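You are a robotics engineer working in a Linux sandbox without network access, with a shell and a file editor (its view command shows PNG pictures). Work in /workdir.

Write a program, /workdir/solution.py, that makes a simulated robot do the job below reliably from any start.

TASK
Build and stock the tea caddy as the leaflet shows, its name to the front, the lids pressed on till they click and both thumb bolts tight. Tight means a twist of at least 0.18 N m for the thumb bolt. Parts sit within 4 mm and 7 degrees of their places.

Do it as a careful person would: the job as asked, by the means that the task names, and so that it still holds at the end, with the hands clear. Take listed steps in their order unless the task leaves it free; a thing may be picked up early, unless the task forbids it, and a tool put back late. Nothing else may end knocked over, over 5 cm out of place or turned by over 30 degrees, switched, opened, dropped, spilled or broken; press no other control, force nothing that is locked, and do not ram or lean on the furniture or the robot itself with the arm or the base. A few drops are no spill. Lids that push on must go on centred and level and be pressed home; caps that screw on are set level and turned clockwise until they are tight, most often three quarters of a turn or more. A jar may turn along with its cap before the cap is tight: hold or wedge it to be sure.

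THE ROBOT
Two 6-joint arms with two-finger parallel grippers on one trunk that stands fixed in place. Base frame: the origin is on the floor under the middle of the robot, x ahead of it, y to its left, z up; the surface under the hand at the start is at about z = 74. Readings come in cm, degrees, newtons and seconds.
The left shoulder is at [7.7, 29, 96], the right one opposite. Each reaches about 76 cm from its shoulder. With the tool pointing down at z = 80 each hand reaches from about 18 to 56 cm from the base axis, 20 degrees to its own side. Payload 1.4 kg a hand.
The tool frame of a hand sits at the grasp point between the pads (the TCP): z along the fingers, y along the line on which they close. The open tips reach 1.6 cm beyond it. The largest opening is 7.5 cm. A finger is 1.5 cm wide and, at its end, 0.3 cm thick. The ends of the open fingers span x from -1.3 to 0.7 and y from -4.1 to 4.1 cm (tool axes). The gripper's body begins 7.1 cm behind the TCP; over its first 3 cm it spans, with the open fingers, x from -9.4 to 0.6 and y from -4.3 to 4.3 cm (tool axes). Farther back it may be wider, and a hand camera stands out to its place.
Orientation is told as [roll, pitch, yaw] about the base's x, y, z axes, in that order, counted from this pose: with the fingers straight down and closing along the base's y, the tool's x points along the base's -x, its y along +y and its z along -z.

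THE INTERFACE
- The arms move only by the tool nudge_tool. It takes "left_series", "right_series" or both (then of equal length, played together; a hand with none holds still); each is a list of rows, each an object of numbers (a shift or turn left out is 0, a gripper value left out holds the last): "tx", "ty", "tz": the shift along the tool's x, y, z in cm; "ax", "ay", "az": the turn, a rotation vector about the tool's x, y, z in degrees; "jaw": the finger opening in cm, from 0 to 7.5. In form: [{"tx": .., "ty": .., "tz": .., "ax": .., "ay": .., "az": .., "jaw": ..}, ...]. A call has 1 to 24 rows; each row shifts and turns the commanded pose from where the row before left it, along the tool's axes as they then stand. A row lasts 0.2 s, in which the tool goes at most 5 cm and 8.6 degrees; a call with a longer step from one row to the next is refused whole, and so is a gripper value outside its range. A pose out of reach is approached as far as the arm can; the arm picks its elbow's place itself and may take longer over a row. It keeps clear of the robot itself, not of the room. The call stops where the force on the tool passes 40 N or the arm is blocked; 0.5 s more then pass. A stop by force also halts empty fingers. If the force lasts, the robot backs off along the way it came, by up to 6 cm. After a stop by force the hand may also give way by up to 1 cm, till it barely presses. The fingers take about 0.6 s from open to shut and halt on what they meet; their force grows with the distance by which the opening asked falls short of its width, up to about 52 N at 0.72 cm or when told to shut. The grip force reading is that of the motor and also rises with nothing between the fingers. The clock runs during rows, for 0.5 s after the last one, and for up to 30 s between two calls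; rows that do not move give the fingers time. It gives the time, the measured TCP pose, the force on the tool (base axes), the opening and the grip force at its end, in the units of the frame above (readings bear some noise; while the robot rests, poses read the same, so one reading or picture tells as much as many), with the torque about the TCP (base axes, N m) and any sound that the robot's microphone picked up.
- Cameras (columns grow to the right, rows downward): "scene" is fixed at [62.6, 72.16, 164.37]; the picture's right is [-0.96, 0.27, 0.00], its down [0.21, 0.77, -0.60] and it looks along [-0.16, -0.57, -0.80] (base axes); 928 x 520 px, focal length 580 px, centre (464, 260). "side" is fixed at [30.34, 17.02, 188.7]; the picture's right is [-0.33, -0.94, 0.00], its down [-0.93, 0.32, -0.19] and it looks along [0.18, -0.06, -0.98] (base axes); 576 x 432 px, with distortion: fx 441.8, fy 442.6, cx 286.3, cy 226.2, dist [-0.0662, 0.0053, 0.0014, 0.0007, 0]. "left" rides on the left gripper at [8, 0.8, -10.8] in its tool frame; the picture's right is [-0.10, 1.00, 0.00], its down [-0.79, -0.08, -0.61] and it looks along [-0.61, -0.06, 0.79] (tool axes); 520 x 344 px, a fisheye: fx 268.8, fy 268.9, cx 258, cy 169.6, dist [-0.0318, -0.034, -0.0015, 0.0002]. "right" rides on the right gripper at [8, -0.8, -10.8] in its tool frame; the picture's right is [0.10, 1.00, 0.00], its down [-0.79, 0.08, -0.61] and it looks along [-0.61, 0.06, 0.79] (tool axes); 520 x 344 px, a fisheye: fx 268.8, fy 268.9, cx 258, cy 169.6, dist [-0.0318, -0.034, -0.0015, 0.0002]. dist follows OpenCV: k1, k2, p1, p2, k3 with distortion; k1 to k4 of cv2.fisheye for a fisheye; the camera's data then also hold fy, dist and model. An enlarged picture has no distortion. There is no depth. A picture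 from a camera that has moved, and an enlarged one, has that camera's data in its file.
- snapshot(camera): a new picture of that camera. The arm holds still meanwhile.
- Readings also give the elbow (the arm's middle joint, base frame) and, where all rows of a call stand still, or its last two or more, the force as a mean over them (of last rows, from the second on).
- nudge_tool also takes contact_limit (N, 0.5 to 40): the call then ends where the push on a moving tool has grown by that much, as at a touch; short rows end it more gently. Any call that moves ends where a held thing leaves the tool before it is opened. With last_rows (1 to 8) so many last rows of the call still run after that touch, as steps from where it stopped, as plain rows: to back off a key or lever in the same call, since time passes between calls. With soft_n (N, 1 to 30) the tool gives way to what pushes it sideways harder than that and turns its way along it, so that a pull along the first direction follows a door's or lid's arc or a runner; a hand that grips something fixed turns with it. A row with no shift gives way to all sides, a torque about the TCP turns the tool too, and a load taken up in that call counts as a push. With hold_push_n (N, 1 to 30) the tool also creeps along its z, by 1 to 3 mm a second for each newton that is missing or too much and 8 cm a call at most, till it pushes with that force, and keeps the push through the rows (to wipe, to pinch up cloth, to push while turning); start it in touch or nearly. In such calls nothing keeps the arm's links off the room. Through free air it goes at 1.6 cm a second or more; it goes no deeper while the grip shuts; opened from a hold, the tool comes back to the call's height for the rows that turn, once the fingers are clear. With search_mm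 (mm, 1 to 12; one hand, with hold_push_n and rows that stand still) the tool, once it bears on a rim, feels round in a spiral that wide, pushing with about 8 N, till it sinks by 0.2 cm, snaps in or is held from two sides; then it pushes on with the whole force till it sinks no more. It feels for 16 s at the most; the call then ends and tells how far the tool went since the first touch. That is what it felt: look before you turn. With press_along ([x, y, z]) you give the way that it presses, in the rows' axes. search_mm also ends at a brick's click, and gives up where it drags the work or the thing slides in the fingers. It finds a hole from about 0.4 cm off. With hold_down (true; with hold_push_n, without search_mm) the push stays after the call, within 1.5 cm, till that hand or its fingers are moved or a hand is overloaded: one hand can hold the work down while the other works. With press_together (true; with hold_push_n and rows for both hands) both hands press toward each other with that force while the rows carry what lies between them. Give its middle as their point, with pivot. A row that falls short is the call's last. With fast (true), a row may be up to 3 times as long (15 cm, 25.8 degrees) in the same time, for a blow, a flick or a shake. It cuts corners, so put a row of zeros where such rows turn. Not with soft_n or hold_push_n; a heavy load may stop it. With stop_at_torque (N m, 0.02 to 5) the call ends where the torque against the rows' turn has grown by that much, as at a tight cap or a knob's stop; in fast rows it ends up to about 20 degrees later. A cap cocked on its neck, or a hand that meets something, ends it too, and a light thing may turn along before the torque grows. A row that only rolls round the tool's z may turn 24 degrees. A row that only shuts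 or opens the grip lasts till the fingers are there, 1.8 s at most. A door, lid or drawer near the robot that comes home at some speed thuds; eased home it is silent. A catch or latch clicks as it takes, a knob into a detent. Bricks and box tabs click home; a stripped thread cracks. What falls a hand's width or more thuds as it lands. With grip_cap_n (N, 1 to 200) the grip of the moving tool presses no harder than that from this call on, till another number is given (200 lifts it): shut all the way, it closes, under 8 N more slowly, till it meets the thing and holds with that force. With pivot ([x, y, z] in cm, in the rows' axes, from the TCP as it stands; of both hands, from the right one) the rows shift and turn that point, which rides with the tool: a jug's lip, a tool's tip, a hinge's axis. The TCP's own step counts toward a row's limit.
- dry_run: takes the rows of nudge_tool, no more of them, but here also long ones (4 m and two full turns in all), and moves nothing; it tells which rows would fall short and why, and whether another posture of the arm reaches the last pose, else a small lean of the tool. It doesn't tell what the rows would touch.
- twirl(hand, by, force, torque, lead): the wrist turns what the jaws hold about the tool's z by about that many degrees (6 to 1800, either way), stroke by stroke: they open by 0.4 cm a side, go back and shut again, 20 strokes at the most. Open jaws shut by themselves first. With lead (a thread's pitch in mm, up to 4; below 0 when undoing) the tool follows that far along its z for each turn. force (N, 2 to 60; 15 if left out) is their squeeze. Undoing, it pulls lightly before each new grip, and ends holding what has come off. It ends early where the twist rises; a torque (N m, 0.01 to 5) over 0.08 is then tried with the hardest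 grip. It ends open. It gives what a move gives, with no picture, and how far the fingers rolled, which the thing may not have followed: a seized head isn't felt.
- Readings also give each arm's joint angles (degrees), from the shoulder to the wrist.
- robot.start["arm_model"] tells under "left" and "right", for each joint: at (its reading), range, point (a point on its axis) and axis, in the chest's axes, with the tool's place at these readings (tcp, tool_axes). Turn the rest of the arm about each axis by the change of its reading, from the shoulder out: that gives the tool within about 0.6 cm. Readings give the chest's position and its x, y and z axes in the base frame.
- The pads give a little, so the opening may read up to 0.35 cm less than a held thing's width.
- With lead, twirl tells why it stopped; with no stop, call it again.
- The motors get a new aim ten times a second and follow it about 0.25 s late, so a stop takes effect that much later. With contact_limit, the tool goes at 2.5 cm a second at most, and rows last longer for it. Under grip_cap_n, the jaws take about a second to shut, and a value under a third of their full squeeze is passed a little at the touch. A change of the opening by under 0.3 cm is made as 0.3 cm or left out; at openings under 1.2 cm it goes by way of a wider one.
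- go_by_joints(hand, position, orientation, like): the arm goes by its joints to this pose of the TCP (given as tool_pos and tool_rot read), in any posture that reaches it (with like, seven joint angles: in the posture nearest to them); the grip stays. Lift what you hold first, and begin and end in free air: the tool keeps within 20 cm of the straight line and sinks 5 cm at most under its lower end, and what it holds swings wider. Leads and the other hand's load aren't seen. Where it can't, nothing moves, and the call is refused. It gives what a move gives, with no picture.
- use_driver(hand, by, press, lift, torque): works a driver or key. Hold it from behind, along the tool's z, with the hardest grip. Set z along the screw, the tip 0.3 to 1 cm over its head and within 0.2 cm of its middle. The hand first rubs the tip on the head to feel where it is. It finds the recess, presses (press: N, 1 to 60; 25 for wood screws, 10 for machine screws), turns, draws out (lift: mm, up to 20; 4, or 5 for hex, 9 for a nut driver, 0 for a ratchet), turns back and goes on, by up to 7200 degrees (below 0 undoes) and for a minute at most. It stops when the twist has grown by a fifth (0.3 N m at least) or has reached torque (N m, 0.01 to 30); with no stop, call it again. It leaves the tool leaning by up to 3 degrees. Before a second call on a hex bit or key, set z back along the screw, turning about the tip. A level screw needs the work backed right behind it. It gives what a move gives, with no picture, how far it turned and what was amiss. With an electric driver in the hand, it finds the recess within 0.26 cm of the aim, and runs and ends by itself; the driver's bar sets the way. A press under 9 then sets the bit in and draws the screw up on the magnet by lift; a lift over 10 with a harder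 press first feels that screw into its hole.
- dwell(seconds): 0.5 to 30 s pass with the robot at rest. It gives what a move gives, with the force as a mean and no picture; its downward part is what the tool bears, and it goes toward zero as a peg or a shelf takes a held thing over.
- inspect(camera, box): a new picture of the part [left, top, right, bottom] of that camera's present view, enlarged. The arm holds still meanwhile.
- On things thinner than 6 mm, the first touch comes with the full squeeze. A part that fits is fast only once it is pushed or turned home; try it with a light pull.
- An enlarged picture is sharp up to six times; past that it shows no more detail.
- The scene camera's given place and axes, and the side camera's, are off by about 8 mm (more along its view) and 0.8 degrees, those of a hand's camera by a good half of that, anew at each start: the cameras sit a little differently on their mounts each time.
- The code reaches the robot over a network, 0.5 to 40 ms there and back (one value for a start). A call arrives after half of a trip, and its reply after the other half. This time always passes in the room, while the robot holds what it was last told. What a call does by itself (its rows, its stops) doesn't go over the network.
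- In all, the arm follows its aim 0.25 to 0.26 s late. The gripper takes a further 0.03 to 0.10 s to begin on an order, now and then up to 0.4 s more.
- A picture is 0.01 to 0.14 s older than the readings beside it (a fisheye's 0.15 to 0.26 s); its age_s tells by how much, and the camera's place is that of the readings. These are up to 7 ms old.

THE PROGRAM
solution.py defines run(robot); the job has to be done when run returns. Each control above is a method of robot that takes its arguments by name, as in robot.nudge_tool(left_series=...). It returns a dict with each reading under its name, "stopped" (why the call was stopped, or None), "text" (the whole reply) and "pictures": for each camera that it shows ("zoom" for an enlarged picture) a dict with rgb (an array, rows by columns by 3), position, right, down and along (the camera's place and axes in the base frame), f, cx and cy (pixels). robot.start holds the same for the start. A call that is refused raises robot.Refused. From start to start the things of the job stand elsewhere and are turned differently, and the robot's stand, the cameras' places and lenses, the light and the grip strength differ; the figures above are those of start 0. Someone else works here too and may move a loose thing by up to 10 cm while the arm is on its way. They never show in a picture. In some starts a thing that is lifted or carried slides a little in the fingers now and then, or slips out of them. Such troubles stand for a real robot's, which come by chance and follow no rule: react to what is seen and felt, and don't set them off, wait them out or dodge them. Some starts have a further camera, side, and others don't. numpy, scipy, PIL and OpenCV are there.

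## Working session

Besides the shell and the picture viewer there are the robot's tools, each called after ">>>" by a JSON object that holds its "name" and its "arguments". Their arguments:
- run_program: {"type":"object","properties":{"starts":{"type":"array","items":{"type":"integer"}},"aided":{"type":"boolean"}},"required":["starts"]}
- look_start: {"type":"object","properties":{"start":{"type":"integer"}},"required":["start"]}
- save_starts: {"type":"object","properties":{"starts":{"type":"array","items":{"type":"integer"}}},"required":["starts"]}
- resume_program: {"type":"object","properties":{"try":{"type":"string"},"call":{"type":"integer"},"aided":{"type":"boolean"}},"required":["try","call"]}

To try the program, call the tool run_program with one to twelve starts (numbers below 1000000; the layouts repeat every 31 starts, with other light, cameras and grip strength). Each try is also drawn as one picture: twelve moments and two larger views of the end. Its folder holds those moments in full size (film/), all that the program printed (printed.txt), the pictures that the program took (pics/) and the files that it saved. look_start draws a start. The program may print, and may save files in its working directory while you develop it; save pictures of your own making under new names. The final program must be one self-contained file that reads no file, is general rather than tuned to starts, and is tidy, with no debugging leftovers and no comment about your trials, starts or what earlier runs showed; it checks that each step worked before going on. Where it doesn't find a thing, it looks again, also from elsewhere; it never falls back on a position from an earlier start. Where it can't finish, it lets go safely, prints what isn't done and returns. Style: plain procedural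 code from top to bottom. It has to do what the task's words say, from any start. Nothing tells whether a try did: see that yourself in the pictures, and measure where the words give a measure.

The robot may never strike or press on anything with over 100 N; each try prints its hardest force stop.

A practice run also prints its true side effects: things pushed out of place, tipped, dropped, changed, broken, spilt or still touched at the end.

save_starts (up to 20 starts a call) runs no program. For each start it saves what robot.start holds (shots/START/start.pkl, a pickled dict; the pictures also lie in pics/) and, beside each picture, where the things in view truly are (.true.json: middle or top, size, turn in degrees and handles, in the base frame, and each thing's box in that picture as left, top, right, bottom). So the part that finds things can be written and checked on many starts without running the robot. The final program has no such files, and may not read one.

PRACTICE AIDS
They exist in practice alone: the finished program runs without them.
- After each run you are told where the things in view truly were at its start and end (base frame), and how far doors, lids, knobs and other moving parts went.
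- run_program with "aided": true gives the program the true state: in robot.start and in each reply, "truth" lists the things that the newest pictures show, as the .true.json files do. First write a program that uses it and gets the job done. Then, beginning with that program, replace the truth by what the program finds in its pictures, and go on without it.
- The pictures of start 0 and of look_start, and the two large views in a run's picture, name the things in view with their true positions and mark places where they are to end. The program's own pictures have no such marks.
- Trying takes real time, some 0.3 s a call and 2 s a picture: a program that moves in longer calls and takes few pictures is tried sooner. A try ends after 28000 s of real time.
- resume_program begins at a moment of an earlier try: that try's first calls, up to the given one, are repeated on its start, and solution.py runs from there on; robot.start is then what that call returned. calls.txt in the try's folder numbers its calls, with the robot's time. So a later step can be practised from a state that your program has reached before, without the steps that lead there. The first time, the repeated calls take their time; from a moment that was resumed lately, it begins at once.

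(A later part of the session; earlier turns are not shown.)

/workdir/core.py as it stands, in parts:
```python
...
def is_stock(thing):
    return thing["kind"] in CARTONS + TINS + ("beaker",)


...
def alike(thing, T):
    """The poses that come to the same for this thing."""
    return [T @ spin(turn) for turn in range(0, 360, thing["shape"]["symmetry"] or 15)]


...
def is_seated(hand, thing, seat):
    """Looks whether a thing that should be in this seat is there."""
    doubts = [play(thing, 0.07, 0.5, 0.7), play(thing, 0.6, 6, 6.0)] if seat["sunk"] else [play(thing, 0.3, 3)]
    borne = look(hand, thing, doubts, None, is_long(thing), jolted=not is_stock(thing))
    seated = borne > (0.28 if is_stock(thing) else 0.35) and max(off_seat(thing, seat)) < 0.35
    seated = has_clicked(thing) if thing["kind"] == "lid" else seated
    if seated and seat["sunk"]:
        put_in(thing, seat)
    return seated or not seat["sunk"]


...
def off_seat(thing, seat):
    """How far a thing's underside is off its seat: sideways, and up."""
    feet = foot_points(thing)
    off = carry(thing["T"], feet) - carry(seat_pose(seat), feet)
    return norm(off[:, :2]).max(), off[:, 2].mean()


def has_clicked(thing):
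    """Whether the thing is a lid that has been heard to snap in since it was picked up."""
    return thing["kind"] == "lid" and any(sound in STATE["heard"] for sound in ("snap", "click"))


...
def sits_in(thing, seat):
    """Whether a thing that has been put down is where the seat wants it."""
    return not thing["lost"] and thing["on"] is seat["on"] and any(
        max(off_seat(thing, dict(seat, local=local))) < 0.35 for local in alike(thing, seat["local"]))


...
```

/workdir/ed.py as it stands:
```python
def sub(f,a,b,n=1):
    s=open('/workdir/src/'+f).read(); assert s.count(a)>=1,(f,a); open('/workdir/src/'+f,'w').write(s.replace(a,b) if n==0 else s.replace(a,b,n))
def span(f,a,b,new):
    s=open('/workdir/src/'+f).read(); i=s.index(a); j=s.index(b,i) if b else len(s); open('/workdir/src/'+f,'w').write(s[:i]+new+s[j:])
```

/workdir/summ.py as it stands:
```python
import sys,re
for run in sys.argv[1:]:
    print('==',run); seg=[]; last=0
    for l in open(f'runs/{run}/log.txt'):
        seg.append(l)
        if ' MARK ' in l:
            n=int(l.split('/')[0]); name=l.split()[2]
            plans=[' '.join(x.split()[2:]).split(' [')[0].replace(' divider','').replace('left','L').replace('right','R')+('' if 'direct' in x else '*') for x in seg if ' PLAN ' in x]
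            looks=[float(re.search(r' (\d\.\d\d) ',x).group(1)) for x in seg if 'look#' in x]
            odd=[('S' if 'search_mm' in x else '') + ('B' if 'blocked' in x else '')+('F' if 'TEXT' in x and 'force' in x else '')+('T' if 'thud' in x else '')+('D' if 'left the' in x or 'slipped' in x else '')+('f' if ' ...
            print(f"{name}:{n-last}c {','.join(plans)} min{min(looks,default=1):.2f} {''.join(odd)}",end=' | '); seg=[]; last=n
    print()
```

View /workdir/runs/043_start2/film.png

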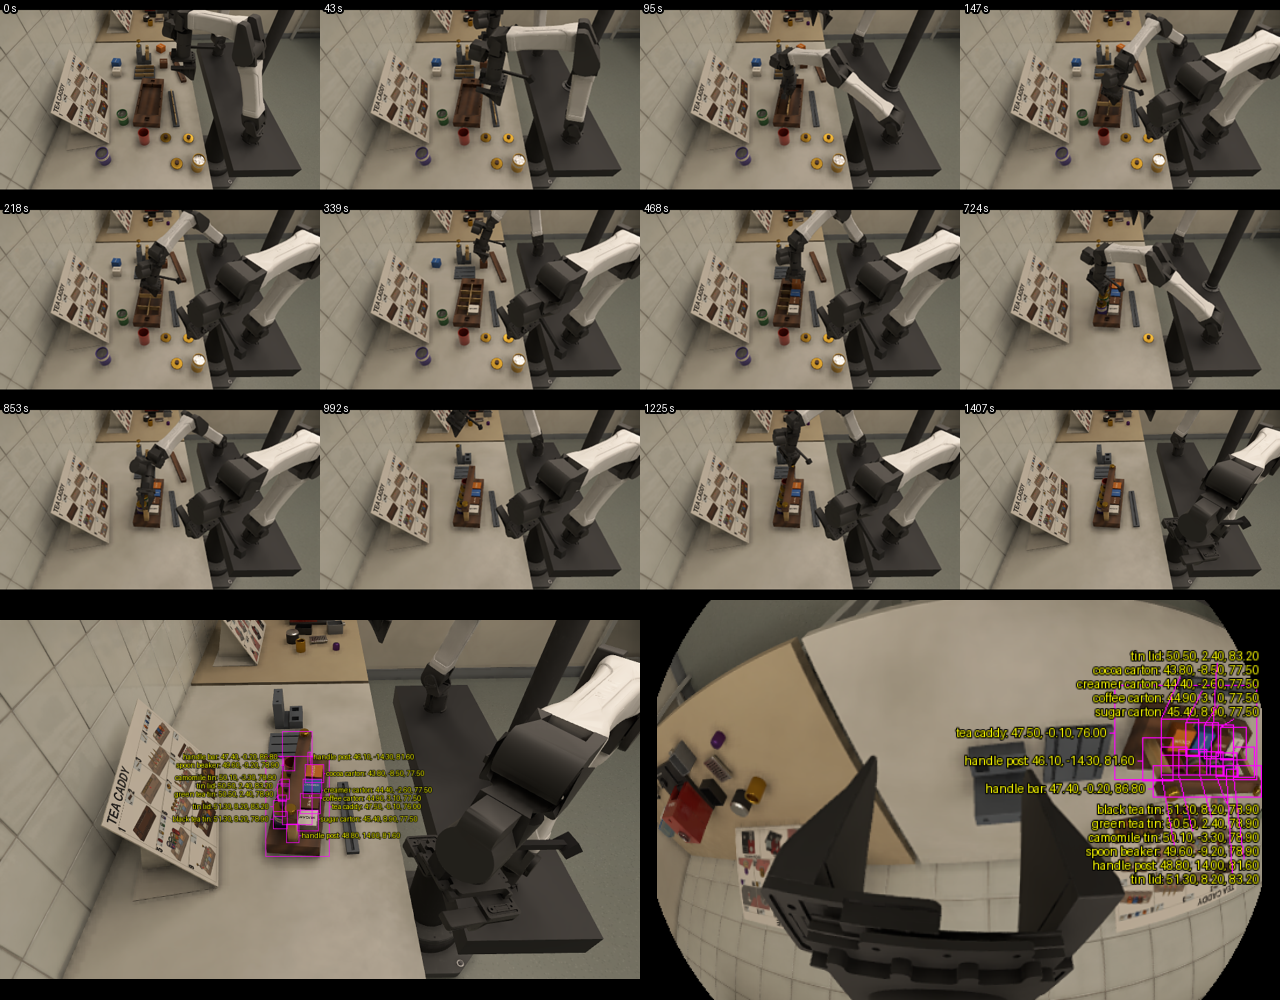

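```bash
cd /workdir; seg(){ awk -v a="MARK $2 " -v b="MARK $3 " 'index($0,a){f=1} f{print} index($0,b){exit}' runs/$1/log.txt | grep -v -E "register|drive . [1-3]  True" | sed -E 's/(eq|dq) \[[^]]*\]//g; s/  +/ /g' | cut -c1-175; }; seg 043_start7 name 0 | head -40; echo; seg 043_start9 6 7 | head -34
```

```text
22/47 MARK name real 102
22/47 PLAN long divider 0.7 left [-88. 10. 0.] [ 0. -0. 2.06] direct 0s
23/52 drive r 15 True e [ 0.1 -0.12 -0.23] F [-0. 1. -1.] o 7.49
25/57 drive l 20 True e [ 0.01 0.22 -0.06] F [-1. -0. -0.] o 2.91
28/57 look#1 long divider 0.65 x2 le0.77/145 ri0.85/261 sc0.46/355 d [ 0.02 -0.01 0.02 0.24 0.09 -0.05] at [ -1.62 -10.99 0.4 0. -0. -179.86] true [ -1.48 -10.95 0.4 ] yaw 0 t
29/61 drive l 5 True e [0.01 0.06 0.05] F [-0. 0. 1.] o 2.91
32/61 look#2 long divider 0.68 le0.76/139 ri0.82/228 sc0.49/268 d [ 0. 0. 0. 0. 0. -0.] at [ -1.71 -11.01 0.4 0. -0. -179.87] true [ -1.48 -10.95 0.4 ] yaw 0 tilt 0
34/65 drive l 4 True e [-0.02 0.01 0.02] F [ 1. -0. 1.] o 2.91
39/68 look#3 long divider 0.63 x2 le0.96/47 ri0.50/63 sc0.52/105 d [-0.05 0.03 0.12 0.24 0.08 -0.07] at [ -1.49 -10.92 2.8 0.28 0.36 179.84] true [ -1.18 -10.97 2.7 ] yaw 0 ti
40/73 drive l 13 True e [-0.18 -0.19 0. ] F [ 0. -0. 2.] o 0.42
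43/73 look#4 long divider 0.56 x4 le0.52/56 ri0.59/111 d [ 0.07 -0.01 -0.01 -0.25 -0.83 0.01] at [ 0.38 -0.16 6.17 0.15 -0.65 179.75] true [ 0.59 -0.32 6.1 ] yaw 0 tilt 0
44/73 look#5 tray 0.79 le0.79/171 d [-0.24 0.08 0. -0. -0. -0.13] at [0. 0. 0. 0. 0. 0.] 
52/80 look#6 long divider 0.57 x2 le0.53/56 ri0.63/109 sc0.53/131 d [-0.01 0.01 0.08 0. 0.48 -0.11] at [ 0.06 0.27 4.65 -0.2 0.64 179.66] true [0.11 0.2 4.6 ] yaw 0 tilt 1
58/85 look#7 long divider 0.56 x2 le0.52/56 ri0.59/125 sc0.53/127 d [ 0.02 0. -0. -0.09 -0.03 -0.05] at [ -0.13 0.11 4.43 -0.12 0. -179.69] true [-0.1 0. 4.3] yaw 1 tilt 1
62/87 look#8 long divider 0.57 x2 le0.50/56 ri0.63/115 sc0.51/127 d [ 0. 0. 0. -0.04 -0.01 -0.02] at [ -0.09 0.08 4.42 -0.1 0.09 -179.95] true [0. 0. 4.3] yaw 0 tilt 1
64/99 drive l 46 T True e [-0.05 -0.01 -0.18] F [-2. 2. -0.] o 0.42
65/101 drive l 5 T True e [0.1 0.15 0.45] F [ 1. -0. 3.] o 0.42
67/104 drive l 4 True e [ 0.05 -0.07 -0.1 ] F [-1. 0. -1.] o 1.63
70/104 look#9 long divider 0.82 x2 le0.92/100 ri0.75/105 sc0.76/91 d [-0.15 0.27 -0.1 7.62 0.44 -0.49] at [ 0.15 -0.27 1.1 7.62 0.47 179.54] true [0. 0. 1.2] yaw 0 tilt 0
70/104 PLAN long divider 0.9 left [-87. 10. -8.] [0. 0. 2.06] direct 0s
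71/108 drive l 10 True e [-0.12 -0.15 0.05] F [ 0. 1. -0.] o 2.91
74/108 look#10 long divider 0.70 le0.70/227 ri0.72/466 sc0.68/565 d [ 0.03 0.04 0.02 0.51 -0.34 0.32] at [ 0.12 -0.31 1.12 8.13 0.09 179.81] true [0. 0. 1.2] yaw 0 tilt 0
75/112 drive l 6 True e [-0.14 -0.09 -0.07] F [ 1. -1. 1.] o 2.91
78/112 look#11 long divider 0.74 le0.61/219 ri0.68/430 sc0.80/522 d [-0. 0.03 0.02 0.03 -0.05 0.02] at [ 0.12 -0.33 1.15 8.15 0.04 179.82] true [0. 0. 1.2] yaw 0 tilt 0
80/115 drive l 4 True e [ 0.01 -0.04 0.13] F [ 0. -0. 1.] o 2.91
83/120 drive l 7 True e [-0.11 0.14 -0.25] F [-2. 3. -5.] o 0.48
86/120 look#12 long divider 0.76 x2 le0.69/54 ri0.80/90 d [-0.41 0.04 -0.09 -0.39 15.49 -0.24] at [ 0.23 -0.18 4.95 7.93 14.99 -178.76] true [-0.09 0.2 4.7 ] yaw 1 tilt 17
88/126 drive l 13 True e [-0.14 -0.01 -0.12] F [-2. 2. 1.] o 0.42
91/126 look#13 long divider 0.68 le0.59/58 ri0.49/66 si0.78/70 d [-0.08 -0.01 0.08 -0.43 2.52 -0.07] at [ 0.27 0.03 6.22 0.27 2.44 179.85] true [ 0.1 -0.01 6.2 ] yaw 0 tilt 2
92/126 look#14 tray 0.76 le0.76/165 d [-0.06 0.05 0. -0. -0. -0.06] at [0. 0. 0. 0. 0. 0.] 
100/133 look#15 long divider 0.69 x2 le0.43/57 ri0.70/112 si0.83/70 d [ 0.08 -0.02 0.16 -0.12 -0.74 0.04] at [ -0.25 0.16 4.53 -0.41 -0.67 -179.64] true [-0.29 0.12 4.4 ] yaw 
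104/135 look#16 long divider 0.65 le0.50/59 ri0.60/117 si0.83/68 d [-0.02 -0. 0.07 0.01 0.26 -0.02] at [ -0.05 0.05 4.55 -0.26 0.12 -179.94] true [-0.1 0.01 4.4 ] yaw 0 tilt 0
106/147 drive l 46 T True e [0.08 0.11 0.28] F [-3. 3. -0.] o 0.42
107/149 drive l 6 T True e [-0.1 -0.04 0.44] F [-1. 1. 2.] o 0.42
109/151 drive l 4 True e [ 0.02 -0.08 0.06] F [-0. 1. -1.] o 1.63
112/151 look#17 long divider 0.83 le0.90/57 ri0.75/104 si0.95/43 d [-0.05 -0. -0.08 0.11 -0.23 -0.02] at [ 0.05 0. 1.12 0.11 -0.23 179.98] true [0. 0. 1.2] yaw 0 tilt 0
112/151 MARK 0 real 378

297/426 MARK 6 real 973
297/426 PLAN cocoa 2.7 right [-2. -5. -0.] [-0. 0. 3.98] direct 6s
298/437 drive l 22 True e [-0.11 -0.06 0.23] F [ 0. -1. -1.] o 7.51
300/442 drive r 19 True e [-0.02 0.02 -0.26] F [0. 0. 1.] o 7.51
301/442 look#60 cocoa 1.00 ri1.00/55 d [-0. 0.06 0. 0. 0. 0.23] at [ 40.49 -21.2 0. -0. -0. 94.62] 
302/442 TEXT nudge_tool right hand out of reach, approached as far as the arm can: row 2 (row 2: the arm would meet the robot's body; short by 0.9 cm and 0.0 degrees)
302/444 drive r 5 False e [-0.03 0.05 3.8 ] F [0. 0. 1.] o 7.51
302/444 PLAN cocoa 3.4 right [-11. -0. 0.] [ 0. -0. 3.95] direct 7s
303/444 TEXT nudge_tool right hand out of reach, approached as far as the arm can: row 5 (row 5: the arm would meet the robot's body; short by 0.4 cm and 4.0 degrees)
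303/452 drive r 10 False e [-0.01 0.02 -1.19] F [-1. -0. 0.] o 7.51
303/452 PLAN cocoa 3.7 right [ -1. -25. -0.] [0. 0. 4.03] [ 24.97 -16. 74. ] 7s
304/462 drive r 11 True e [-0.18 -0.01 -0.26] F [-2. 1. 1.] o 7.51
305/462 look#61 cocoa 1.00 ri1.00/40 d [-0.01 0.03 0. 0. 0. -0.02] at [ 40.47 -21.22 0. -0. -0. 94.59] 
306/464 drive r 5 True e [-0.27 0.01 0.08] F [ 0. -1. 0.] o 7.51
307/464 look#62 cocoa 1.00 ri1.00/64 d [0.01 0.04 0. 0. 0. 0.1 ] at [ 40.43 -21.23 0. -0. -0. 94.68] 
313/471 look#63 cocoa 1.00 ri1.00/37 d [ 0.17 0.01 -0.06 -0.02 -1.59 0.03] at [ 40.36 -20.59 1.41 -0.07 -2.54 94.98] true [ 40.08 -20.99 1.4 ] yaw 94 tilt 1
314/475 drive r 14 True e [ 0.09 -0.1 -0.08] F [-0. -1. 1.] o 4.94
315/475 look#64 cocoa 1.00 ri1.00/37 d [ 0.08 0. -0.03 0. -1.06 -0.01] at [ 24.91 -19.91 2.04 -0.31 -1.39 90.04] true [ 24.65 -20.13 2.1 ] yaw 90 tilt 1
317/476 look#65 cocoa 1.00 ri1.00/37 d [ 0.02 0. 0. 0.01 -0.31 -0.01] at [ 24.79 -20.09 0.4 -0.05 -0.44 90.16] true [ 24.57 -20.34 0.5 ] yaw 90 tilt 3
318/478 drive r 2 T True e [0.09 0.06 0.03] F [-2. -1. 2.] o 4.94
319/479 drive r 1 T True e [0.04 0.09 0.41] F [ 2. -1. 3.] o 4.94
321/481 drive r 4 True e [0.1 0.11 0.2 ] F [-0. -0. -2.] o 5.75
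322/481 look#66 cocoa 1.00 ri1.00/48 d [-0.08 0.05 0. 0. 0. -0.18] at [ 24.69 -20.15 0. -0. -0. 89.91] 
322/481 PLAN cocoa 1.0 left [-96. 15. 0.] [0. 0. 4.11] direct 0s
323/487 drive r 21 True e [-0.25 0.08 -0.06] F [-0. 2. -1.] o 7.51
326/495 drive l 30 True e [ 0.15 -0.07 0.06] F [-1. 3. -1.] o 7.51
327/495 look#67 cocoa 1.00 le1.00/60 d [ 0.02 -0.02 0. 0. 0. -0.23] at [ 24.58 -20.18 -0. -0. -0. 89.48] 
328/497 drive l 6 True e [-0.16 0.02 0.12] F [-0. 0. 2.] o 7.51
329/497 look#68 cocoa 0.96 le0.96/76 d [-0.01 -0.04 0. -0. -0. 0.09] at [ 24.62 -20.19 -0. -0. -0. 89.56] 
331/500 drive l 4 True e [-0.14 0.03 0.18] F [0. 0. 1.] o 7.51
335/504 look#69 cocoa 0.81 le0.81/69 d [-0.03 -0.17 -0.03 -1.45 0.25 0.18] at [ 24.7 -20.3 1.13 -1.22 0.22 89.52] true [ 24.28 -20.46 1.2 ] yaw 89 tilt 0
336/509 drive l 20 True e [-0.04 0.02 0.06] F [-1. 1. 1.] o 4.94
339/509 look#70 cocoa 0.49 x2 le0.41/65 ri0.53/101 sc0.49/122 d [-0.01 0.15 0.3 -0.99 0.14 -0. ] at [ 8.73 -3.02 6.65 -1.08 -0.06 90.06] true [ 8.7 -3.05 6.5 ] yaw 90 tilt 1
340/509 look#71 tray 0.93 le0.93/165 d [ 0.02 -0.03 0. 0. 0. -0.27] at [ 0. 0. 0. -0. 0. 0.] 
```

```bash
cd /workdir; seg(){ awk -v a="MARK $2 " -v b="MARK $3 " 'index($0,a){f=1} f{print} index($0,b){exit}' runs/$1/log.txt | grep -v -E "register|drive . [1-3]  True" | sed -E 's/(eq|dq) \[[^]]*\]//g; s/  +/ /g' | cut -c1-175; }; seg 043_start14 5 6 | head -40; echo; seg 043_start9 5 6 | head -30
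```

```text
210/313 MARK 5 real 670
210/313 PLAN creamer 5.1 right [-53. 55. -0.] [-0. -0. 4.19] direct 4s
211/322 drive l 18 True e [-0.1 0.02 0.26] F [-0. -1. -2.] o 7.45
214/330 drive r 30 True e [ 0.11 -0.15 0.04] F [-1. 0. 1.] o 7.5
215/330 look#44 creamer 0.91 ri0.91/51 d [-0.12 -0.3 0. 0. 0. 0.11] at [ 38.36 17.09 0. -0. -0. 104.69] 
217/333 drive r 6 True e [-0.06 0.14 -0.42] F [-1. -2. 1.] o 7.5
218/333 look#45 creamer 0.90 ri0.90/84 d [ 0.04 -0.04 0. 0. 0. -0.55] at [ 38.39 17.14 0. -0. -0. 104.14] 
233/350 drive r 4 True e [ 0. -0.06 0.36] F [ 6. 2. -1.] o 7.5
233/350 PLAN creamer 6.1 right [-53. 55. -0.] [ 0. -0. 4.19] direct 4s
234/359 drive r 20 True e [-0.12 -0.08 -0.06] F [3. 1. 1.] o 7.5
235/359 look#46 creamer 0.93 ri0.93/53 d [-0.1 -0.17 0. 0. 0. 0.71] at [ 38.58 17.07 0. -0. -0. 104.84] 
236/361 drive r 6 True e [0.02 0.05 0.38] F [-3. -1. 0.] o 7.5
237/361 look#47 creamer 0.91 ri0.91/85 d [-0.04 -0.05 0. 0. 0. -0.13] at [ 38.63 17.05 0. -0. -0. 104.72] 
245/369 look#48 creamer 0.69 ri0.69/49 d [ 0.06 -0.27 0.22 -0.44 -0.36 -0.16] at [ 38.97 17.2 2.04 -0.7 -0.58 122.47] true [38.46 17.31 1.9 ] yaw 119 tilt 1
247/380 drive r 44 True e [-0.23 -0.34 -0.28] F [ 0. -1. 1.] o 5.1
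250/380 look#49 creamer 0.60 x2 ri0.64/41 le0.49/114 si0.78/58 d [-0.08 0.09 -0.05 1.14 0.22 -1.7 ] at [ 3.54 -2.96 5.89 1.46 -0.43 -92.23] true [ 3.45 -3.01 5.9 ] yaw -94 til
251/380 look#50 tray 0.85 ri0.85/205 d [ 0.02 0.08 0. 0. 0. -0.14] at [0. 0. 0. 0. 0. 0.] 
259/387 look#51 creamer 0.70 ri0.51/44 le0.68/89 si0.83/48 d [-0. -0.05 0.02 -0.44 0.04 -0.25] at [ 2.8 -3. 4.23 -0.52 -0.1 -90.54] true [ 2.84 -3.06 4.2 ] yaw -92 tilt 1
267/393 look#52 creamer 0.70 ri0.53/45 le0.70/89 si0.80/48 d [-0.01 0.04 -0.01 0.09 0.01 -0.16] at [ 2.91 -2.93 4.35 0.07 -0.07 -90.32] true [ 2.84 -3.06 4.3 ] yaw -92 tilt 0
268/396 drive r 4 T True e [0. 0.07 0.62] F [-0. -2. 2.] o 5.1
269/396 TEXT nudge_tool the right tool went since the first touch: [0.13, 0.11, -2.49] | stopped in row 3 (right hand): it sank and bears again, or is held from two sides; the
269/400 press 8 {'search_mm': 4} [ 0.22 0.08 -2.59] [1.4, -0.3, 1.2]
270/402 press 1 {} [ 0.03 -0.01 -0.05] [-1.9, -0.7, 2.3]
273/402 look#53 creamer 0.71 ri0.79/15 le0.74/54 si0.74/25 d [-0.01 0.23 -0.02 1.62 0.08 -0.03] at [ 2.85 -2.68 1.18 0.2 -0.29 -89.6 ] true [ 2.77 -2.75 1.2 ] yaw -90 tilt 0
274/405 drive r 1 T True e [-0.02 -0.02 -1.02] F [ 3. 2. -1.] o 5.03
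277/408 drive r 4 True e [ 0. 0.01 -0.03] F [-0. 0. -0.] o 5.73
278/408 look#54 creamer 0.94 ri0.94/32 d [ 0.04 -0.01 -0. -0.04 0.21 -0.11] at [ 2.89 -2.94 1.2 -0.04 0.21 -90.11] true [ 2.85 -2.96 1.2 ] yaw -90 tilt 0
278/408 MARK 6 real 853

239/340 MARK 5 real 764
239/340 PLAN creamer 2.3 left [-97. 20. 0.] [ 0. -0. 4.15] direct 1s
241/348 drive r 28 True e [-0.02 -0.16 -0.1 ] F [ 0. 0. -0.] o 7.51
242/348 find lid True [24.75 27.58] [24.7 27.47]
244/356 drive l 32 True e [0.11 0.15 0.02] F [-1. 3. -0.] o 7.45
245/356 look#48 creamer 0.99 le0.99/63 d [-0. -0. 0. 0. 0. -0.15] at [ 28.53 -20.88 0. -0. -0. 98.28] 
246/358 drive l 5 True e [0.02 0.09 0.07] F [ 1. -0. 1.] o 7.45
247/358 look#49 creamer 0.94 le0.94/72 d [-0.01 -0.07 0. 0. 0. 0.02] at [ 28.6 -20.87 0. -0. -0. 98.3 ] 
252/364 look#50 creamer 0.34 x2 le0.34/72 d [-0.08 0.23 0.09 0.23 0.29 0.29] at [ 28.31 -21.03 1.06 0.86 0.61 89.01] true [ 28.35 -21.11 1. ] yaw 8 tilt 1
253/370 drive l 23 True e [ 0.05 -0.08 -0.15] F [ 1. -1. 0.] o 5.29
256/370 look#51 creamer 0.38 x4 le0.33/66 ri0.43/68 d [ 0.03 0.04 0. 1.26 -0.28 0.52] at [ 3.2 -2.87 6.08 0.62 -0.2 90.35] true [ 3.37 -2.92 6.1 ] yaw 8 tilt 1
257/370 look#52 tray 0.68 le0.68/187 d [-0.01 -0.02 0. 0. 0. -0.24] at [ 0. 0. 0. -0. 0. 0.] 
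262/374 look#53 creamer 0.40 x4 le0.43/49 ri0.38/71 d [ 0. 0.01 0.01 -0.08 -0.01 0.18] at [ 2.89 -2.91 4.36 -0.2 0.17 89.94] true [ 2.97 -2.95 4.3 ] yaw 7 tilt 2
263/378 drive l 4 T True e [ 0.08 -0.13 0.75] F [-0. 1. 4.] o 5.29
264/378 TEXT nudge_tool the left tool went since the first touch: [-0.01, 0.17, -0.47]
264/395 press 8 {'search_mm': 4} [-0.11 0.09 -0.53] [-2.9, 3.5, 7.7]
265/397 press 1 {} [0.02 0.04 0.05] [-2.7, 2.7, 2.7]
268/397 look#54 creamer 0.43 x4 le0.28/43 ri0.56/52 d [-0.01 -0.24 -0.39 -3.33 0.03 -0.17] at [ 2.95 -2.62 3.08 -3.23 -2.31 91.41] true [ 3.15 -2.74 3.5 ] yaw 3 tilt 12
269/401 drive l 3 T True e [0.18 0.06 1.27] F [-2. 4. 12.] o 5.02
275/404 look#55 creamer 0.45 x2 le0.07/62 ri0.55/66 sc0.60/108 d [-0.04 -0.44 0.38 -9.2 0.5 -0.23] at [ 3.29 -2.83 5.54 -9.91 0.61 90.04] true [ 3.26 -2.83 5.6 ] yaw 2 tilt 10
280/409 look#56 creamer 0.42 x2 le0.08/64 ri0.62/78 sc0.49/103 d [-0. -0.1 -0.03 -1.4 0.06 0.04] at [ 3.19 -2.92 4.39 -1.61 0.28 89.77] true [ 3.37 -2.92 4.4 ] yaw 1 tilt 1
284/412 look#57 creamer 0.44 x2 le0.13/51 ri0.60/67 sc0.48/102 d [-0.01 -0.02 -0. -0.49 0.04 0.02] at [ 2.8 -2.76 4.37 -0.7 0.05 90.4 ] true [ 3.06 -2.84 4.4 ] yaw 2 tilt 1
292/418 look#58 creamer 0.42 x2 le0.10/65 ri0.62/77 sc0.47/104 d [ 0. -0.06 0.02 -0.61 -0. 0.04] at [ 3.13 -2.88 4.45 -0.59 -0.06 89.93] true [ 3.37 -2.92 4.5 ] yaw 1 tilt 2
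293/422 drive l 4 T True e [0.04 0.16 0.3 ] F [-0. -0. 0.] o 5.02
294/424 drive l 4 T True e [-0.09 0.09 0.13] F [0. 0. 1.] o 5.02
296/426 drive l 4 True e [0.06 0.01 0.37] F [-1. 0. 0.] o 5.72
297/426 look#59 creamer 0.96 le0.96/50 d [-0.03 -0.02 -0.04 0.33 0.08 0.39] at [ 2.92 -2.93 1.16 0.33 0.08 90.39] true [ 2.87 -2.96 1.2 ] yaw 1 tilt 0
297/426 MARK 6 real 973
```

```bash
cd /workdir; cat > tmp/p.py <<'E'
from ed import *
f='i_handle.py'
sub(f,'''    seated = borne > (0.28 if is_stock(thing) else 0.35) and max(off_seat(thing, seat)) < 0.35
    seated = has_clicked(thing) if thing["kind"] == "lid" else seated
''','''    seen = borne > (0.28 if is_stock(thing) else 0.35)
    seated = has_clicked(thing) if thing["kind"] == "lid" else seen and is_home(thing, seat)
''')
sub(f,'''def has_clicked(''','''def is_home(thing, seat):
    aside, height = off_seat(thing, seat)
    return aside < 0.55 and height < 0.35


def has_clicked(''')
sub(f,'''        max(off_seat(thing, dict(seat, local=local))) < 0.35 for local in alike(thing, seat["local"]))''','''        is_home(thing, dict(seat, local=local)) for local in alike(thing, seat["local"]))''')
E
PYTHONPATH=. python3 tmp/p.py; ./build.sh e2.py; awk 'length>120' core.py; python3 -m pyflakes core.py 2>/dev/null | head; sed -n '/^def sits_in/,/^def carry_out/p' core.py
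```

```text
def sits_in(thing, seat):
    """Whether a thing that has been put down is where the seat wants it."""
    return not thing["lost"] and thing["on"] is seat["on"] and any(
        is_home(thing, dict(seat, local=local)) for local in alike(thing, seat["local"]))


def carry_out(move):
```

>>> {"name": "run_program", "arguments": {"starts": [15,16,17,18], "aided": true}}

```text
start 15: the program ran to its end; ended at 1320 s after 874 calls; force stops 0; side effects: none; picture: runs/044_start15/film.png
truly, at the start (base frame, cm): tea caddy middle [42.3, -0.5, 76.0], turned -90.0 degrees; long divider middle [31.2, 1.8, 75.8], turned -90.0 degrees; short divider middle [52.3, -21.9, 75.8], turned -85.0 degrees; short divider middle [52.7, -26.1, 75.8], turned -85.0 degrees; short divider middle [53.0, -30.3, 75.8], turned -85.0 degrees; sugar carton middle [58.5, -40.6, 76.3], turned -41.0 degrees; coffee carton middle [25.1, -49.4, 76.3], turned -152.0 degrees; creamer carton middle [30.5, -28.9, 76.3], turned -123.0 degrees; cocoa carton middle [25.4, -20.0, 76.3], turned -91.0 degrees; black tea tin middle [57.4, 21.0, 77.7], turned 131.0 degrees; green tea tin middle [56.7, 4.2, 77.7], turned -86.0 degrees; camomile tin middle [41.7, 36.8, 77.7], turned -89.0 degrees; spoon beaker middle [28.1, 41.4, 77.7], turned 118.0 degrees; handle post middle [44.8, -37.2, 79.2], turned -90.0 degrees; handle post middle [44.8, -42.8, 79.2], turned -90.0 degrees; handle bar middle [23.4, 2.7, 75.0], turned -89.0 degrees
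truly, at the end (base frame, cm): tea caddy middle [42.3, -0.5, 76.0], turned -90.0 degrees; long divider middle [42.3, -0.5, 76.6], turned -90.0 degrees; short divider middle [42.4, -0.5, 76.6], turned -90.0 degrees; short divider middle [42.3, 5.3, 76.6], turned -90.0 degrees; short divider middle [42.3, -6.3, 76.6], turned -90.0 degrees; sugar carton middle [39.5, 8.3, 77.5], turned -1.0 degrees; coffee carton middle [39.5, 2.3, 77.5], turned 0.0 degrees; creamer carton middle [39.3, -3.4, 77.5], turned 0.0 degrees; cocoa carton middle [39.5, -9.2, 77.5], turned -90.0 degrees; black tea tin middle [45.2, 8.1, 78.9], turned 116.0 degrees; green tea tin middle [45.2, 2.3, 78.9], turned -116.0 degrees; camomile tin middle [45.3, -3.2, 78.9], turned -164.0 degrees; spoon beaker middle [45.3, -9.3, 78.9], turned -47.0 degrees; handle post middle [42.4, 13.7, 81.6], turned 0.0 degrees; handle post middle [42.3, -14.7, 81.6], turned -90.0 degrees; handle bar middle [42.4, -0.5, 86.8], turned -90.0 degrees
Bolt tight: 0.41 N m.
Bolt tight: 0.41 N m.
The tea caddy is built and stocked.

start 16: the program ran to its end; ended at 1377 s after 915 calls; force stops 0; side effects: none; picture: runs/044_start16/film.png
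truly, at the start (base frame, cm): tea caddy middle [47.3, -2.1, 76.0], turned -89.0 degrees; long divider middle [36.2, -1.3, 75.8], turned -93.0 degrees; short divider middle [51.8, -22.3, 75.8], turned -90.0 degrees; short divider middle [51.8, -26.5, 75.8], turned -90.0 degrees; short divider middle [51.8, -30.7, 75.8], turned -90.0 degrees; sugar carton middle [65.8, -34.4, 76.3], turned -101.0 degrees; coffee carton middle [67.6, -50.0, 76.3], turned 13.0 degrees; creamer carton middle [34.7, -29.7, 76.3], turned 124.0 degrees; cocoa carton middle [41.7, -44.0, 76.3], turned 71.0 degrees; black tea tin middle [58.6, 24.2, 77.7], turned 87.0 degrees; green tea tin middle [47.9, 43.1, 77.7], turned 129.0 degrees; camomile tin middle [49.9, 24.3, 77.7], turned 22.0 degrees; spoon beaker middle [64.2, 12.4, 77.7], turned 97.0 degrees; handle post middle [50.0, -36.9, 79.2], turned -87.0 degrees; handle post middle [50.3, -42.5, 79.2], turned -87.0 degrees; handle bar middle [27.4, 3.0, 75.0], turned -85.0 degrees
truly, at the end (base frame, cm): tea caddy middle [47.3, -2.1, 76.0], turned -89.0 degrees; long divider middle [47.3, -2.1, 76.6], turned -89.0 degrees; short divider middle [47.3, -2.1, 76.6], turned -90.0 degrees; short divider middle [47.3, 3.7, 76.6], turned -89.0 degrees; short divider middle [47.4, -7.9, 76.6], turned -89.0 degrees; sugar carton middle [44.3, 6.5, 77.5], turned 0.0 degrees; coffee carton middle [44.5, 0.8, 77.5], turned 90.0 degrees; creamer carton middle [44.5, -5.0, 77.5], turned -180.0 degrees; cocoa carton middle [44.4, -10.9, 77.5], turned -179.0 degrees; black tea tin middle [50.2, 6.5, 78.9], turned 56.0 degrees; green tea tin middle [50.3, 0.9, 78.9], turned 54.0 degrees; camomile tin middle [50.1, -4.9, 78.9], turned -33.0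 degrees; spoon beaker middle [50.4, -10.6, 78.9], turned 45.0 degrees; handle post middle [47.5, -16.3, 81.6], turned -89.0 degrees; handle post middle [47.2, 12.1, 81.6], turned 0.0 degrees; handle bar middle [47.3, -2.2, 86.8], turned -90.0 degrees
Bolt tight: 0.38 N m.
Bolt tight: 0.36 N m.
The tea caddy is built and stocked.

start 17: the program ran to its end; ended at 1372 s after 922 calls; force stops 0; side effects: none; picture: runs/044_start17/film.png
truly, at the start (base frame, cm): tea caddy middle [43.5, 4.2, 76.0], turned -91.0 degrees; long divider middle [30.8, 7.2, 75.8], turned -96.0 degrees; short divider middle [48.2, -16.4, 75.8], turned -89.0 degrees; short divider middle [48.2, -20.6, 75.8], turned -89.0 degrees; short divider middle [48.3, -24.8, 75.8], turned -89.0 degrees; sugar carton middle [23.6, -31.7, 76.3], turned 36.0 degrees; coffee carton middle [27.3, -21.7, 76.3], turned -89.0 degrees; creamer carton middle [58.5, -45.6, 76.3], turned -137.0 degrees; cocoa carton middle [35.5, -18.5, 76.3], turned -163.0 degrees; black tea tin middle [55.7, 18.4, 77.7], turned -51.0 degrees; green tea tin middle [43.1, 33.9, 77.7], turned 67.0 degrees; camomile tin middle [46.4, 45.1, 77.7], turned -92.0 degrees; spoon beaker middle [51.8, 28.3, 77.7], turned 101.0 degrees; handle post middle [44.3, -33.0, 79.2], turned -82.0 degrees; handle post middle [45.2, -38.5, 79.2], turned -82.0 degrees; handle bar middle [23.7, 1.5, 75.0], turned -93.0 degrees
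truly, at the end (base frame, cm): tea caddy middle [43.5, 4.3, 76.0], turned -91.0 degrees; long divider middle [43.5, 4.3, 76.6], turned -91.0 degrees; short divider middle [43.5, 4.3, 76.6], turned -91.0 degrees; short divider middle [43.7, 10.1, 76.6], turned -91.0 degrees; short divider middle [43.4, -1.5, 76.6], turned -91.0 degrees; sugar carton middle [40.8, 13.0, 77.5], turned 89.0 degrees; coffee carton middle [40.6, 7.2, 77.5], turned -92.0 degrees; creamer carton middle [40.6, 1.5, 77.5], turned -92.0 degrees; cocoa carton middle [40.3, -4.3, 77.5], turned -91.0 degrees; black tea tin middle [46.5, 12.9, 78.9], turned -67.0 degrees; green tea tin middle [46.4, 7.2, 78.9], turned 4.0 degrees; camomile tin middle [46.4, 1.3, 78.9], turned -169.0 degrees; spoon beaker middle [46.1, -4.4, 78.9], turned 40.0 degrees; handle post middle [43.2, -10.0, 81.6], turned -91.0 degrees; handle post middle [43.8, 18.4, 81.6], turned -1.0 degrees; handle bar middle [43.5, 4.2, 86.8], turned -91.0 degrees
Bolt tight: 0.55 N m.
Bolt tight: 0.49 N m.
The tea caddy is built and stocked.

start 18: the program ran to its end; ended at 1641 s after 1144 calls; force stops 0; side effects: none; picture: runs/044_start18/film.png
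truly, at the start (base frame, cm): tea caddy middle [45.9, 11.2, 76.0], turned -88.0 degrees; long divider middle [34.7, 8.3, 75.8], turned -91.0 degrees; short divider middle [42.7, -12.1, 75.8], turned -83.0 degrees; short divider middle [43.2, -16.2, 75.8], turned -83.0 degrees; short divider middle [43.7, -20.4, 75.8], turned -83.0 degrees; sugar carton middle [62.0, -1.8, 76.3], turned 44.0 degrees; coffee carton middle [55.0, -40.4, 76.3], turned -22.0 degrees; creamer carton middle [30.0, -22.0, 76.3], turned 97.0 degrees; cocoa carton middle [37.8, -40.8, 76.3], turned -140.0 degrees; black tea tin middle [59.5, 12.8, 77.7], turned -127.0 degrees; green tea tin middle [68.6, 49.9, 77.7], turned -42.0 degrees; camomile tin middle [36.2, 54.3, 77.7], turned -79.0 degrees; spoon beaker middle [55.9, 37.1, 77.7], turned 39.0 degrees; handle post middle [52.9, -26.7, 79.2], turned -89.0 degrees; handle post middle [53.0, -32.3, 79.2], turned -89.0 degrees; handle bar middle [25.6, 9.4, 75.0], turned -91.0 degrees
truly, at the end (base frame, cm): tea caddy middle [45.9, 11.2, 76.0], turned -88.0 degrees; long divider middle [45.9, 11.2, 76.6], turned -88.0 degrees; short divider middle [45.7, 17.1, 76.6], turned -88.0 degrees; short divider middle [45.9, 11.3, 76.6], turned -88.0 degrees; short divider middle [46.2, 5.5, 76.6], turned -88.0 degrees; sugar carton middle [42.8, 19.8, 77.5], turned 91.0 degrees; coffee carton middle [43.0, 14.1, 77.5], turned 2.0 degrees; creamer carton middle [43.0, 8.2, 77.5], turned 92.0 degrees; cocoa carton middle [43.3, 2.4, 77.5], turned 2.0 degrees; black tea tin middle [48.7, 20.0, 78.9], turned -125.0 degrees; green tea tin middle [48.6, 14.3, 78.9], turned -131.0 degrees; camomile tin middle [48.9, 8.4, 78.9], turned 178.0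 degrees; spoon beaker middle [49.2, 2.6, 78.9], turned -18.0 degrees; handle post middle [45.5, 25.4, 81.6], turned 2.0 degrees; handle post middle [46.4, -3.0, 81.6], turned -88.0 degrees; handle bar middle [45.9, 11.2, 86.8], turned -88.0 degrees
Bolt tight: 0.46 N m.
Bolt tight: 0.48 N m.
The tea caddy is built and stocked.
```

```bash
cd /workdir; python3 summ.py 044_start15 044_start16 044_start17 044_start18; for r in 043_start2 043_start7 043_start9 043_start14 044_start15 044_start16 044_start17 044_start18; do grep -h LETTERING runs/$r/log.txt | awk '{printf "%s %.2f  ", $3, $4}'; echo; done
```

```text
== 044_start15
survey:36c  min1.00 fffffffff | name:6c  min1.00 ff | 0:37c long 0.7 R min0.62 fw | 1:28c short 0.9 R min0.63 w | 2:34c short 0.8 R min0.65 w | 3:34c short 0.9 R min0.69 w | 4:31c sugar 1.7 R min0.55  | 5:27c coffee 0.9 R min0.48  | 6:30c creamer 1.1 R min0.52  | 7:27c cocoa 1.1 L min0.45  | 8:37c black tea 0.7 L min0.68  | 9:27c green tea 1.1 L min0.77  | 10:26c camomile 0.9 L min0.66  | 11:31c beaker 1.7 L min0.57  | 12:29c lid 0.5 L min0.74  | 13:41c lid 1.6 R min0.58 w | 14:39c lid 2.1 R min0.42 w | 15:38c post 1.4 R min0.65  | 16:28c post 0.5 R min0.62  | 17:33c bar 1.3 R min0.53  | 18:46c bolt 1.5 R min0.76  | 19:30c bolt 0.9 R min0.81  | 20:87c  min0.77 f | 21:89c  min0.66  | 
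== 044_start16
survey:17c  min1.00  | name:6c  min1.00  | 0:37c long 0.8 R min0.54 fw | 1:28c short 0.9 R min0.53 w | 2:28c short 0.8 R min0.59 w | 3:26c short 1.4 R min0.72 w | 4:34c sugar 1.9 R min0.55  | 5:44c coffee 1.8 R min0.60  | 6:32c creamer 0.9 R min0.49  | 7:31c cocoa 0.6 R min0.71 S | 8:25c black tea 0.8 L min0.82  | 9:28c green tea 0.9 L min0.72  | 10:44c camomile 1.1 L,camomile 1.8 L min0.61 D | 11:30c beaker 1.3 L min0.62 S | 12:33c lid 0.7 L min0.56  | 13:40c lid 1.2 R min0.43 w | 14:37c lid 1.5 L min0.51 f | 15:34c post 1.6 R min0.72  | 16:39c post 0.5 R min0.53 S | 17:50c bar 1.0 R min0.49  | 18:54c bolt 1.5 R min0.00 fff | 19:30c bolt 1.0 R min0.81  | 20:97c  min0.77  | 21:88c  min0.74  | 
== 044_start17
survey:16c  min1.00  | name:6c  min1.00  | 0:51c long 0.8 L min0.55 w | 1:48c short 1.5 R min0.67 w | 2:47c short 1.0 R min0.66 w | 3:28c short 1.2 R min0.65 w | 4:50c sugar 2.7 R*,sugar 0.6 L min0.56 f | 5:32c coffee 1.2 L min0.67  | 6:29c creamer 1.5 R min0.50 ff | 7:28c cocoa 0.6 R min0.54  | 8:24c black tea 0.6 L min0.82  | 9:33c green tea 0.5 L min0.76  | 10:32c camomile 0.7 L min0.59 S | 11:41c beaker 0.8 L min0.56  | 12:30c lid 0.6 L min0.58  | 13:38c lid 0.7 L min0.56  | 14:37c lid 1.2 R min0.45 fw | 15:34c post 2.0 R min0.75  | 16:30c post 0.5 R min0.70  | 17:41c bar 0.9 L min0.53 f | 18:35c bolt 1.9 R min0.57  | 19:35c bolt 0.9 R min0.79  | 20:87c  min0.72 f | 21:87c  min0.75  | 
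== 044_start18
survey:16c  min1.00  | name:6c  min1.00  | 0:35c long 0.8 L min0.60 w | 1:30c short 1.6 L min0.56 w | 2:29c short 1.6 R min0.47 w | 3:106c short 1.1 R min0.73 wwww | 4:86c sugar 1.7 R min0.44 SS | 5:35c coffee 1.7 R min0.52  | 6:43c creamer 1.2 L min0.56  | 7:44c cocoa 0.8 R min0.46  | 8:26c black tea 1.0 L min0.82  | 9:23c green tea 1.8 L min0.83  | 10:31c camomile 0.7 L min0.75  | 11:35c beaker 0.9 L min0.55 S | 12:32c lid 0.4 L min0.61  | 13:34c lid 0.5 L min0.60  | 14:46c lid 1.3 L min0.53  | 15:53c post 1.9 R*,post 0.7 L min0.58  | 16:43c post 0.7 R min0.63 S | 17:54c bar 1.0 L min0.65  | 18:116c bolt 2.2 R min0.75  | 19:32c bolt 1.2 R min0.51  | 20:87c  min0.69  | 21:99c  min0.66  | 
left 0.29  right 0.35  
left 0.35  right 0.42  
left 0.33  right 0.38  
left 0.34  right 0.37  
left 0.30  right 0.39  
left 0.25  right 0.32  
left 0.36  right 0.40  
left 0.35  right 0.40  
```

```bash
cd /workdir; seg(){ awk -v a="MARK $2 " -v b="MARK $3 " 'index($0,a){f=1} f{print} index($0,b){exit}' runs/$1/log.txt | grep -v -E "drive . [1-3]  True" | sed -E 's/(eq|dq) \[[^]]*\]//g; s/  +/ /g' | cut -c1-165; }; awk '{print} /MARK name/{exit}' runs/044_start15/log.txt | sed -E 's/(eq|dq) \[[^]]*\]//g; s/  +/ /g' | grep -v drive | cut -c1-120 | head -30; echo; seg 044_start16 17 18 | head -24
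```

```text
6/9 find beaker False 
6/9 find lid False 
12/30 find lid False 
16/39 find lid False 
20/48 find lid False 
24/55 find lid False 
28/65 find lid False 
32/73 find lid False 
36/82 find lid False 
36/82 MARK survey real 174
38/86 find lid False 
40/90 find lid False 
41/90 LETTERING left 0.30089285714285713
42/90 LETTERING right 0.39035714285714285
42/90 MARK name real 194

643/887 MARK 17 real 2530
643/887 PLAN bolt 1.5 right [-13. 45. 0.] [ 0. 0. 13.47] direct 0s
645/896 drive r 25 True e [0.04 0.07 0.01] F [ 2. -0. 0.] o 4.98
646/896 register ['right'] False 0.00 of 0
646/896 look#143 bolt 0.94 ri0.94/64 d [-0. -0. -0. 0.08 -0.02 0. ] at [40.65 7.96 0.48 -0.22 0.11 1.79] 
647/898 drive r 5 True e [ 0.07 -0. -0.02] F [1. 0. 2.] o 4.98
648/898 register ['right'] False 1.00 of 10
648/898 look#144 bolt 0.94 ri0.94/111 d [-0.01 0. 0.03 0.15 -0.1 -0. ] at [40.64 7.91 0.52 -0.07 0.01 1.68] 
652/905 drive r 16 True e [-0.28 0.07 -0.34] F [ 2. -0. -2.] o 2.58
653/905 look#145 bolt 1.00 ri1.00/57 d [-0.01 -0.06 -0.01 0.44 -0.08 -0. ] at [40.58 7.41 11.21 -0.16 0.1 1.76] 
656/914 drive r 28 True e [-0.15 -0.08 -0.3 ] F [-0. -1. -2.] o 2.58
659/914 register ['right'] False 0.00 of 0
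659/914 register ['scene'] False 0.45 of 385
659/914 look#146 bolt 0.99 ri1.00/57 le0.98/103 d [ 0.02 0.11 -0.03 -0.03 0.05 -0. ] at [-14.25 -0.13 15.6 -0.59 0.12 60.15] 
661/914 register ['right'] False 0.00 of 0
661/914 register ['left'] False 0.70 of 4
661/914 look#147 tray 0.00 x2 ri0.00/0 d [0. 0. 0. 0. 0. 0.] at [ 0. 0. 0. 0. 0. -0.] 
663/914 register ['right'] False 0.00 of 0
663/914 register ['left'] False 0.70 of 4
663/914 look#148 tray 0.00 x2 ri0.00/0 d [0. 0. 0. 0. 0. 0.] at [ 0. 0. 0. 0. 0. -0.] 
667/914 register ['scene'] False 0.00 of 17
667/914 register ['right'] False 0.00 of 0
667/914 register ['left'] False 0.87 of 6
667/914 find tray False [46.89 -3.54] 
```

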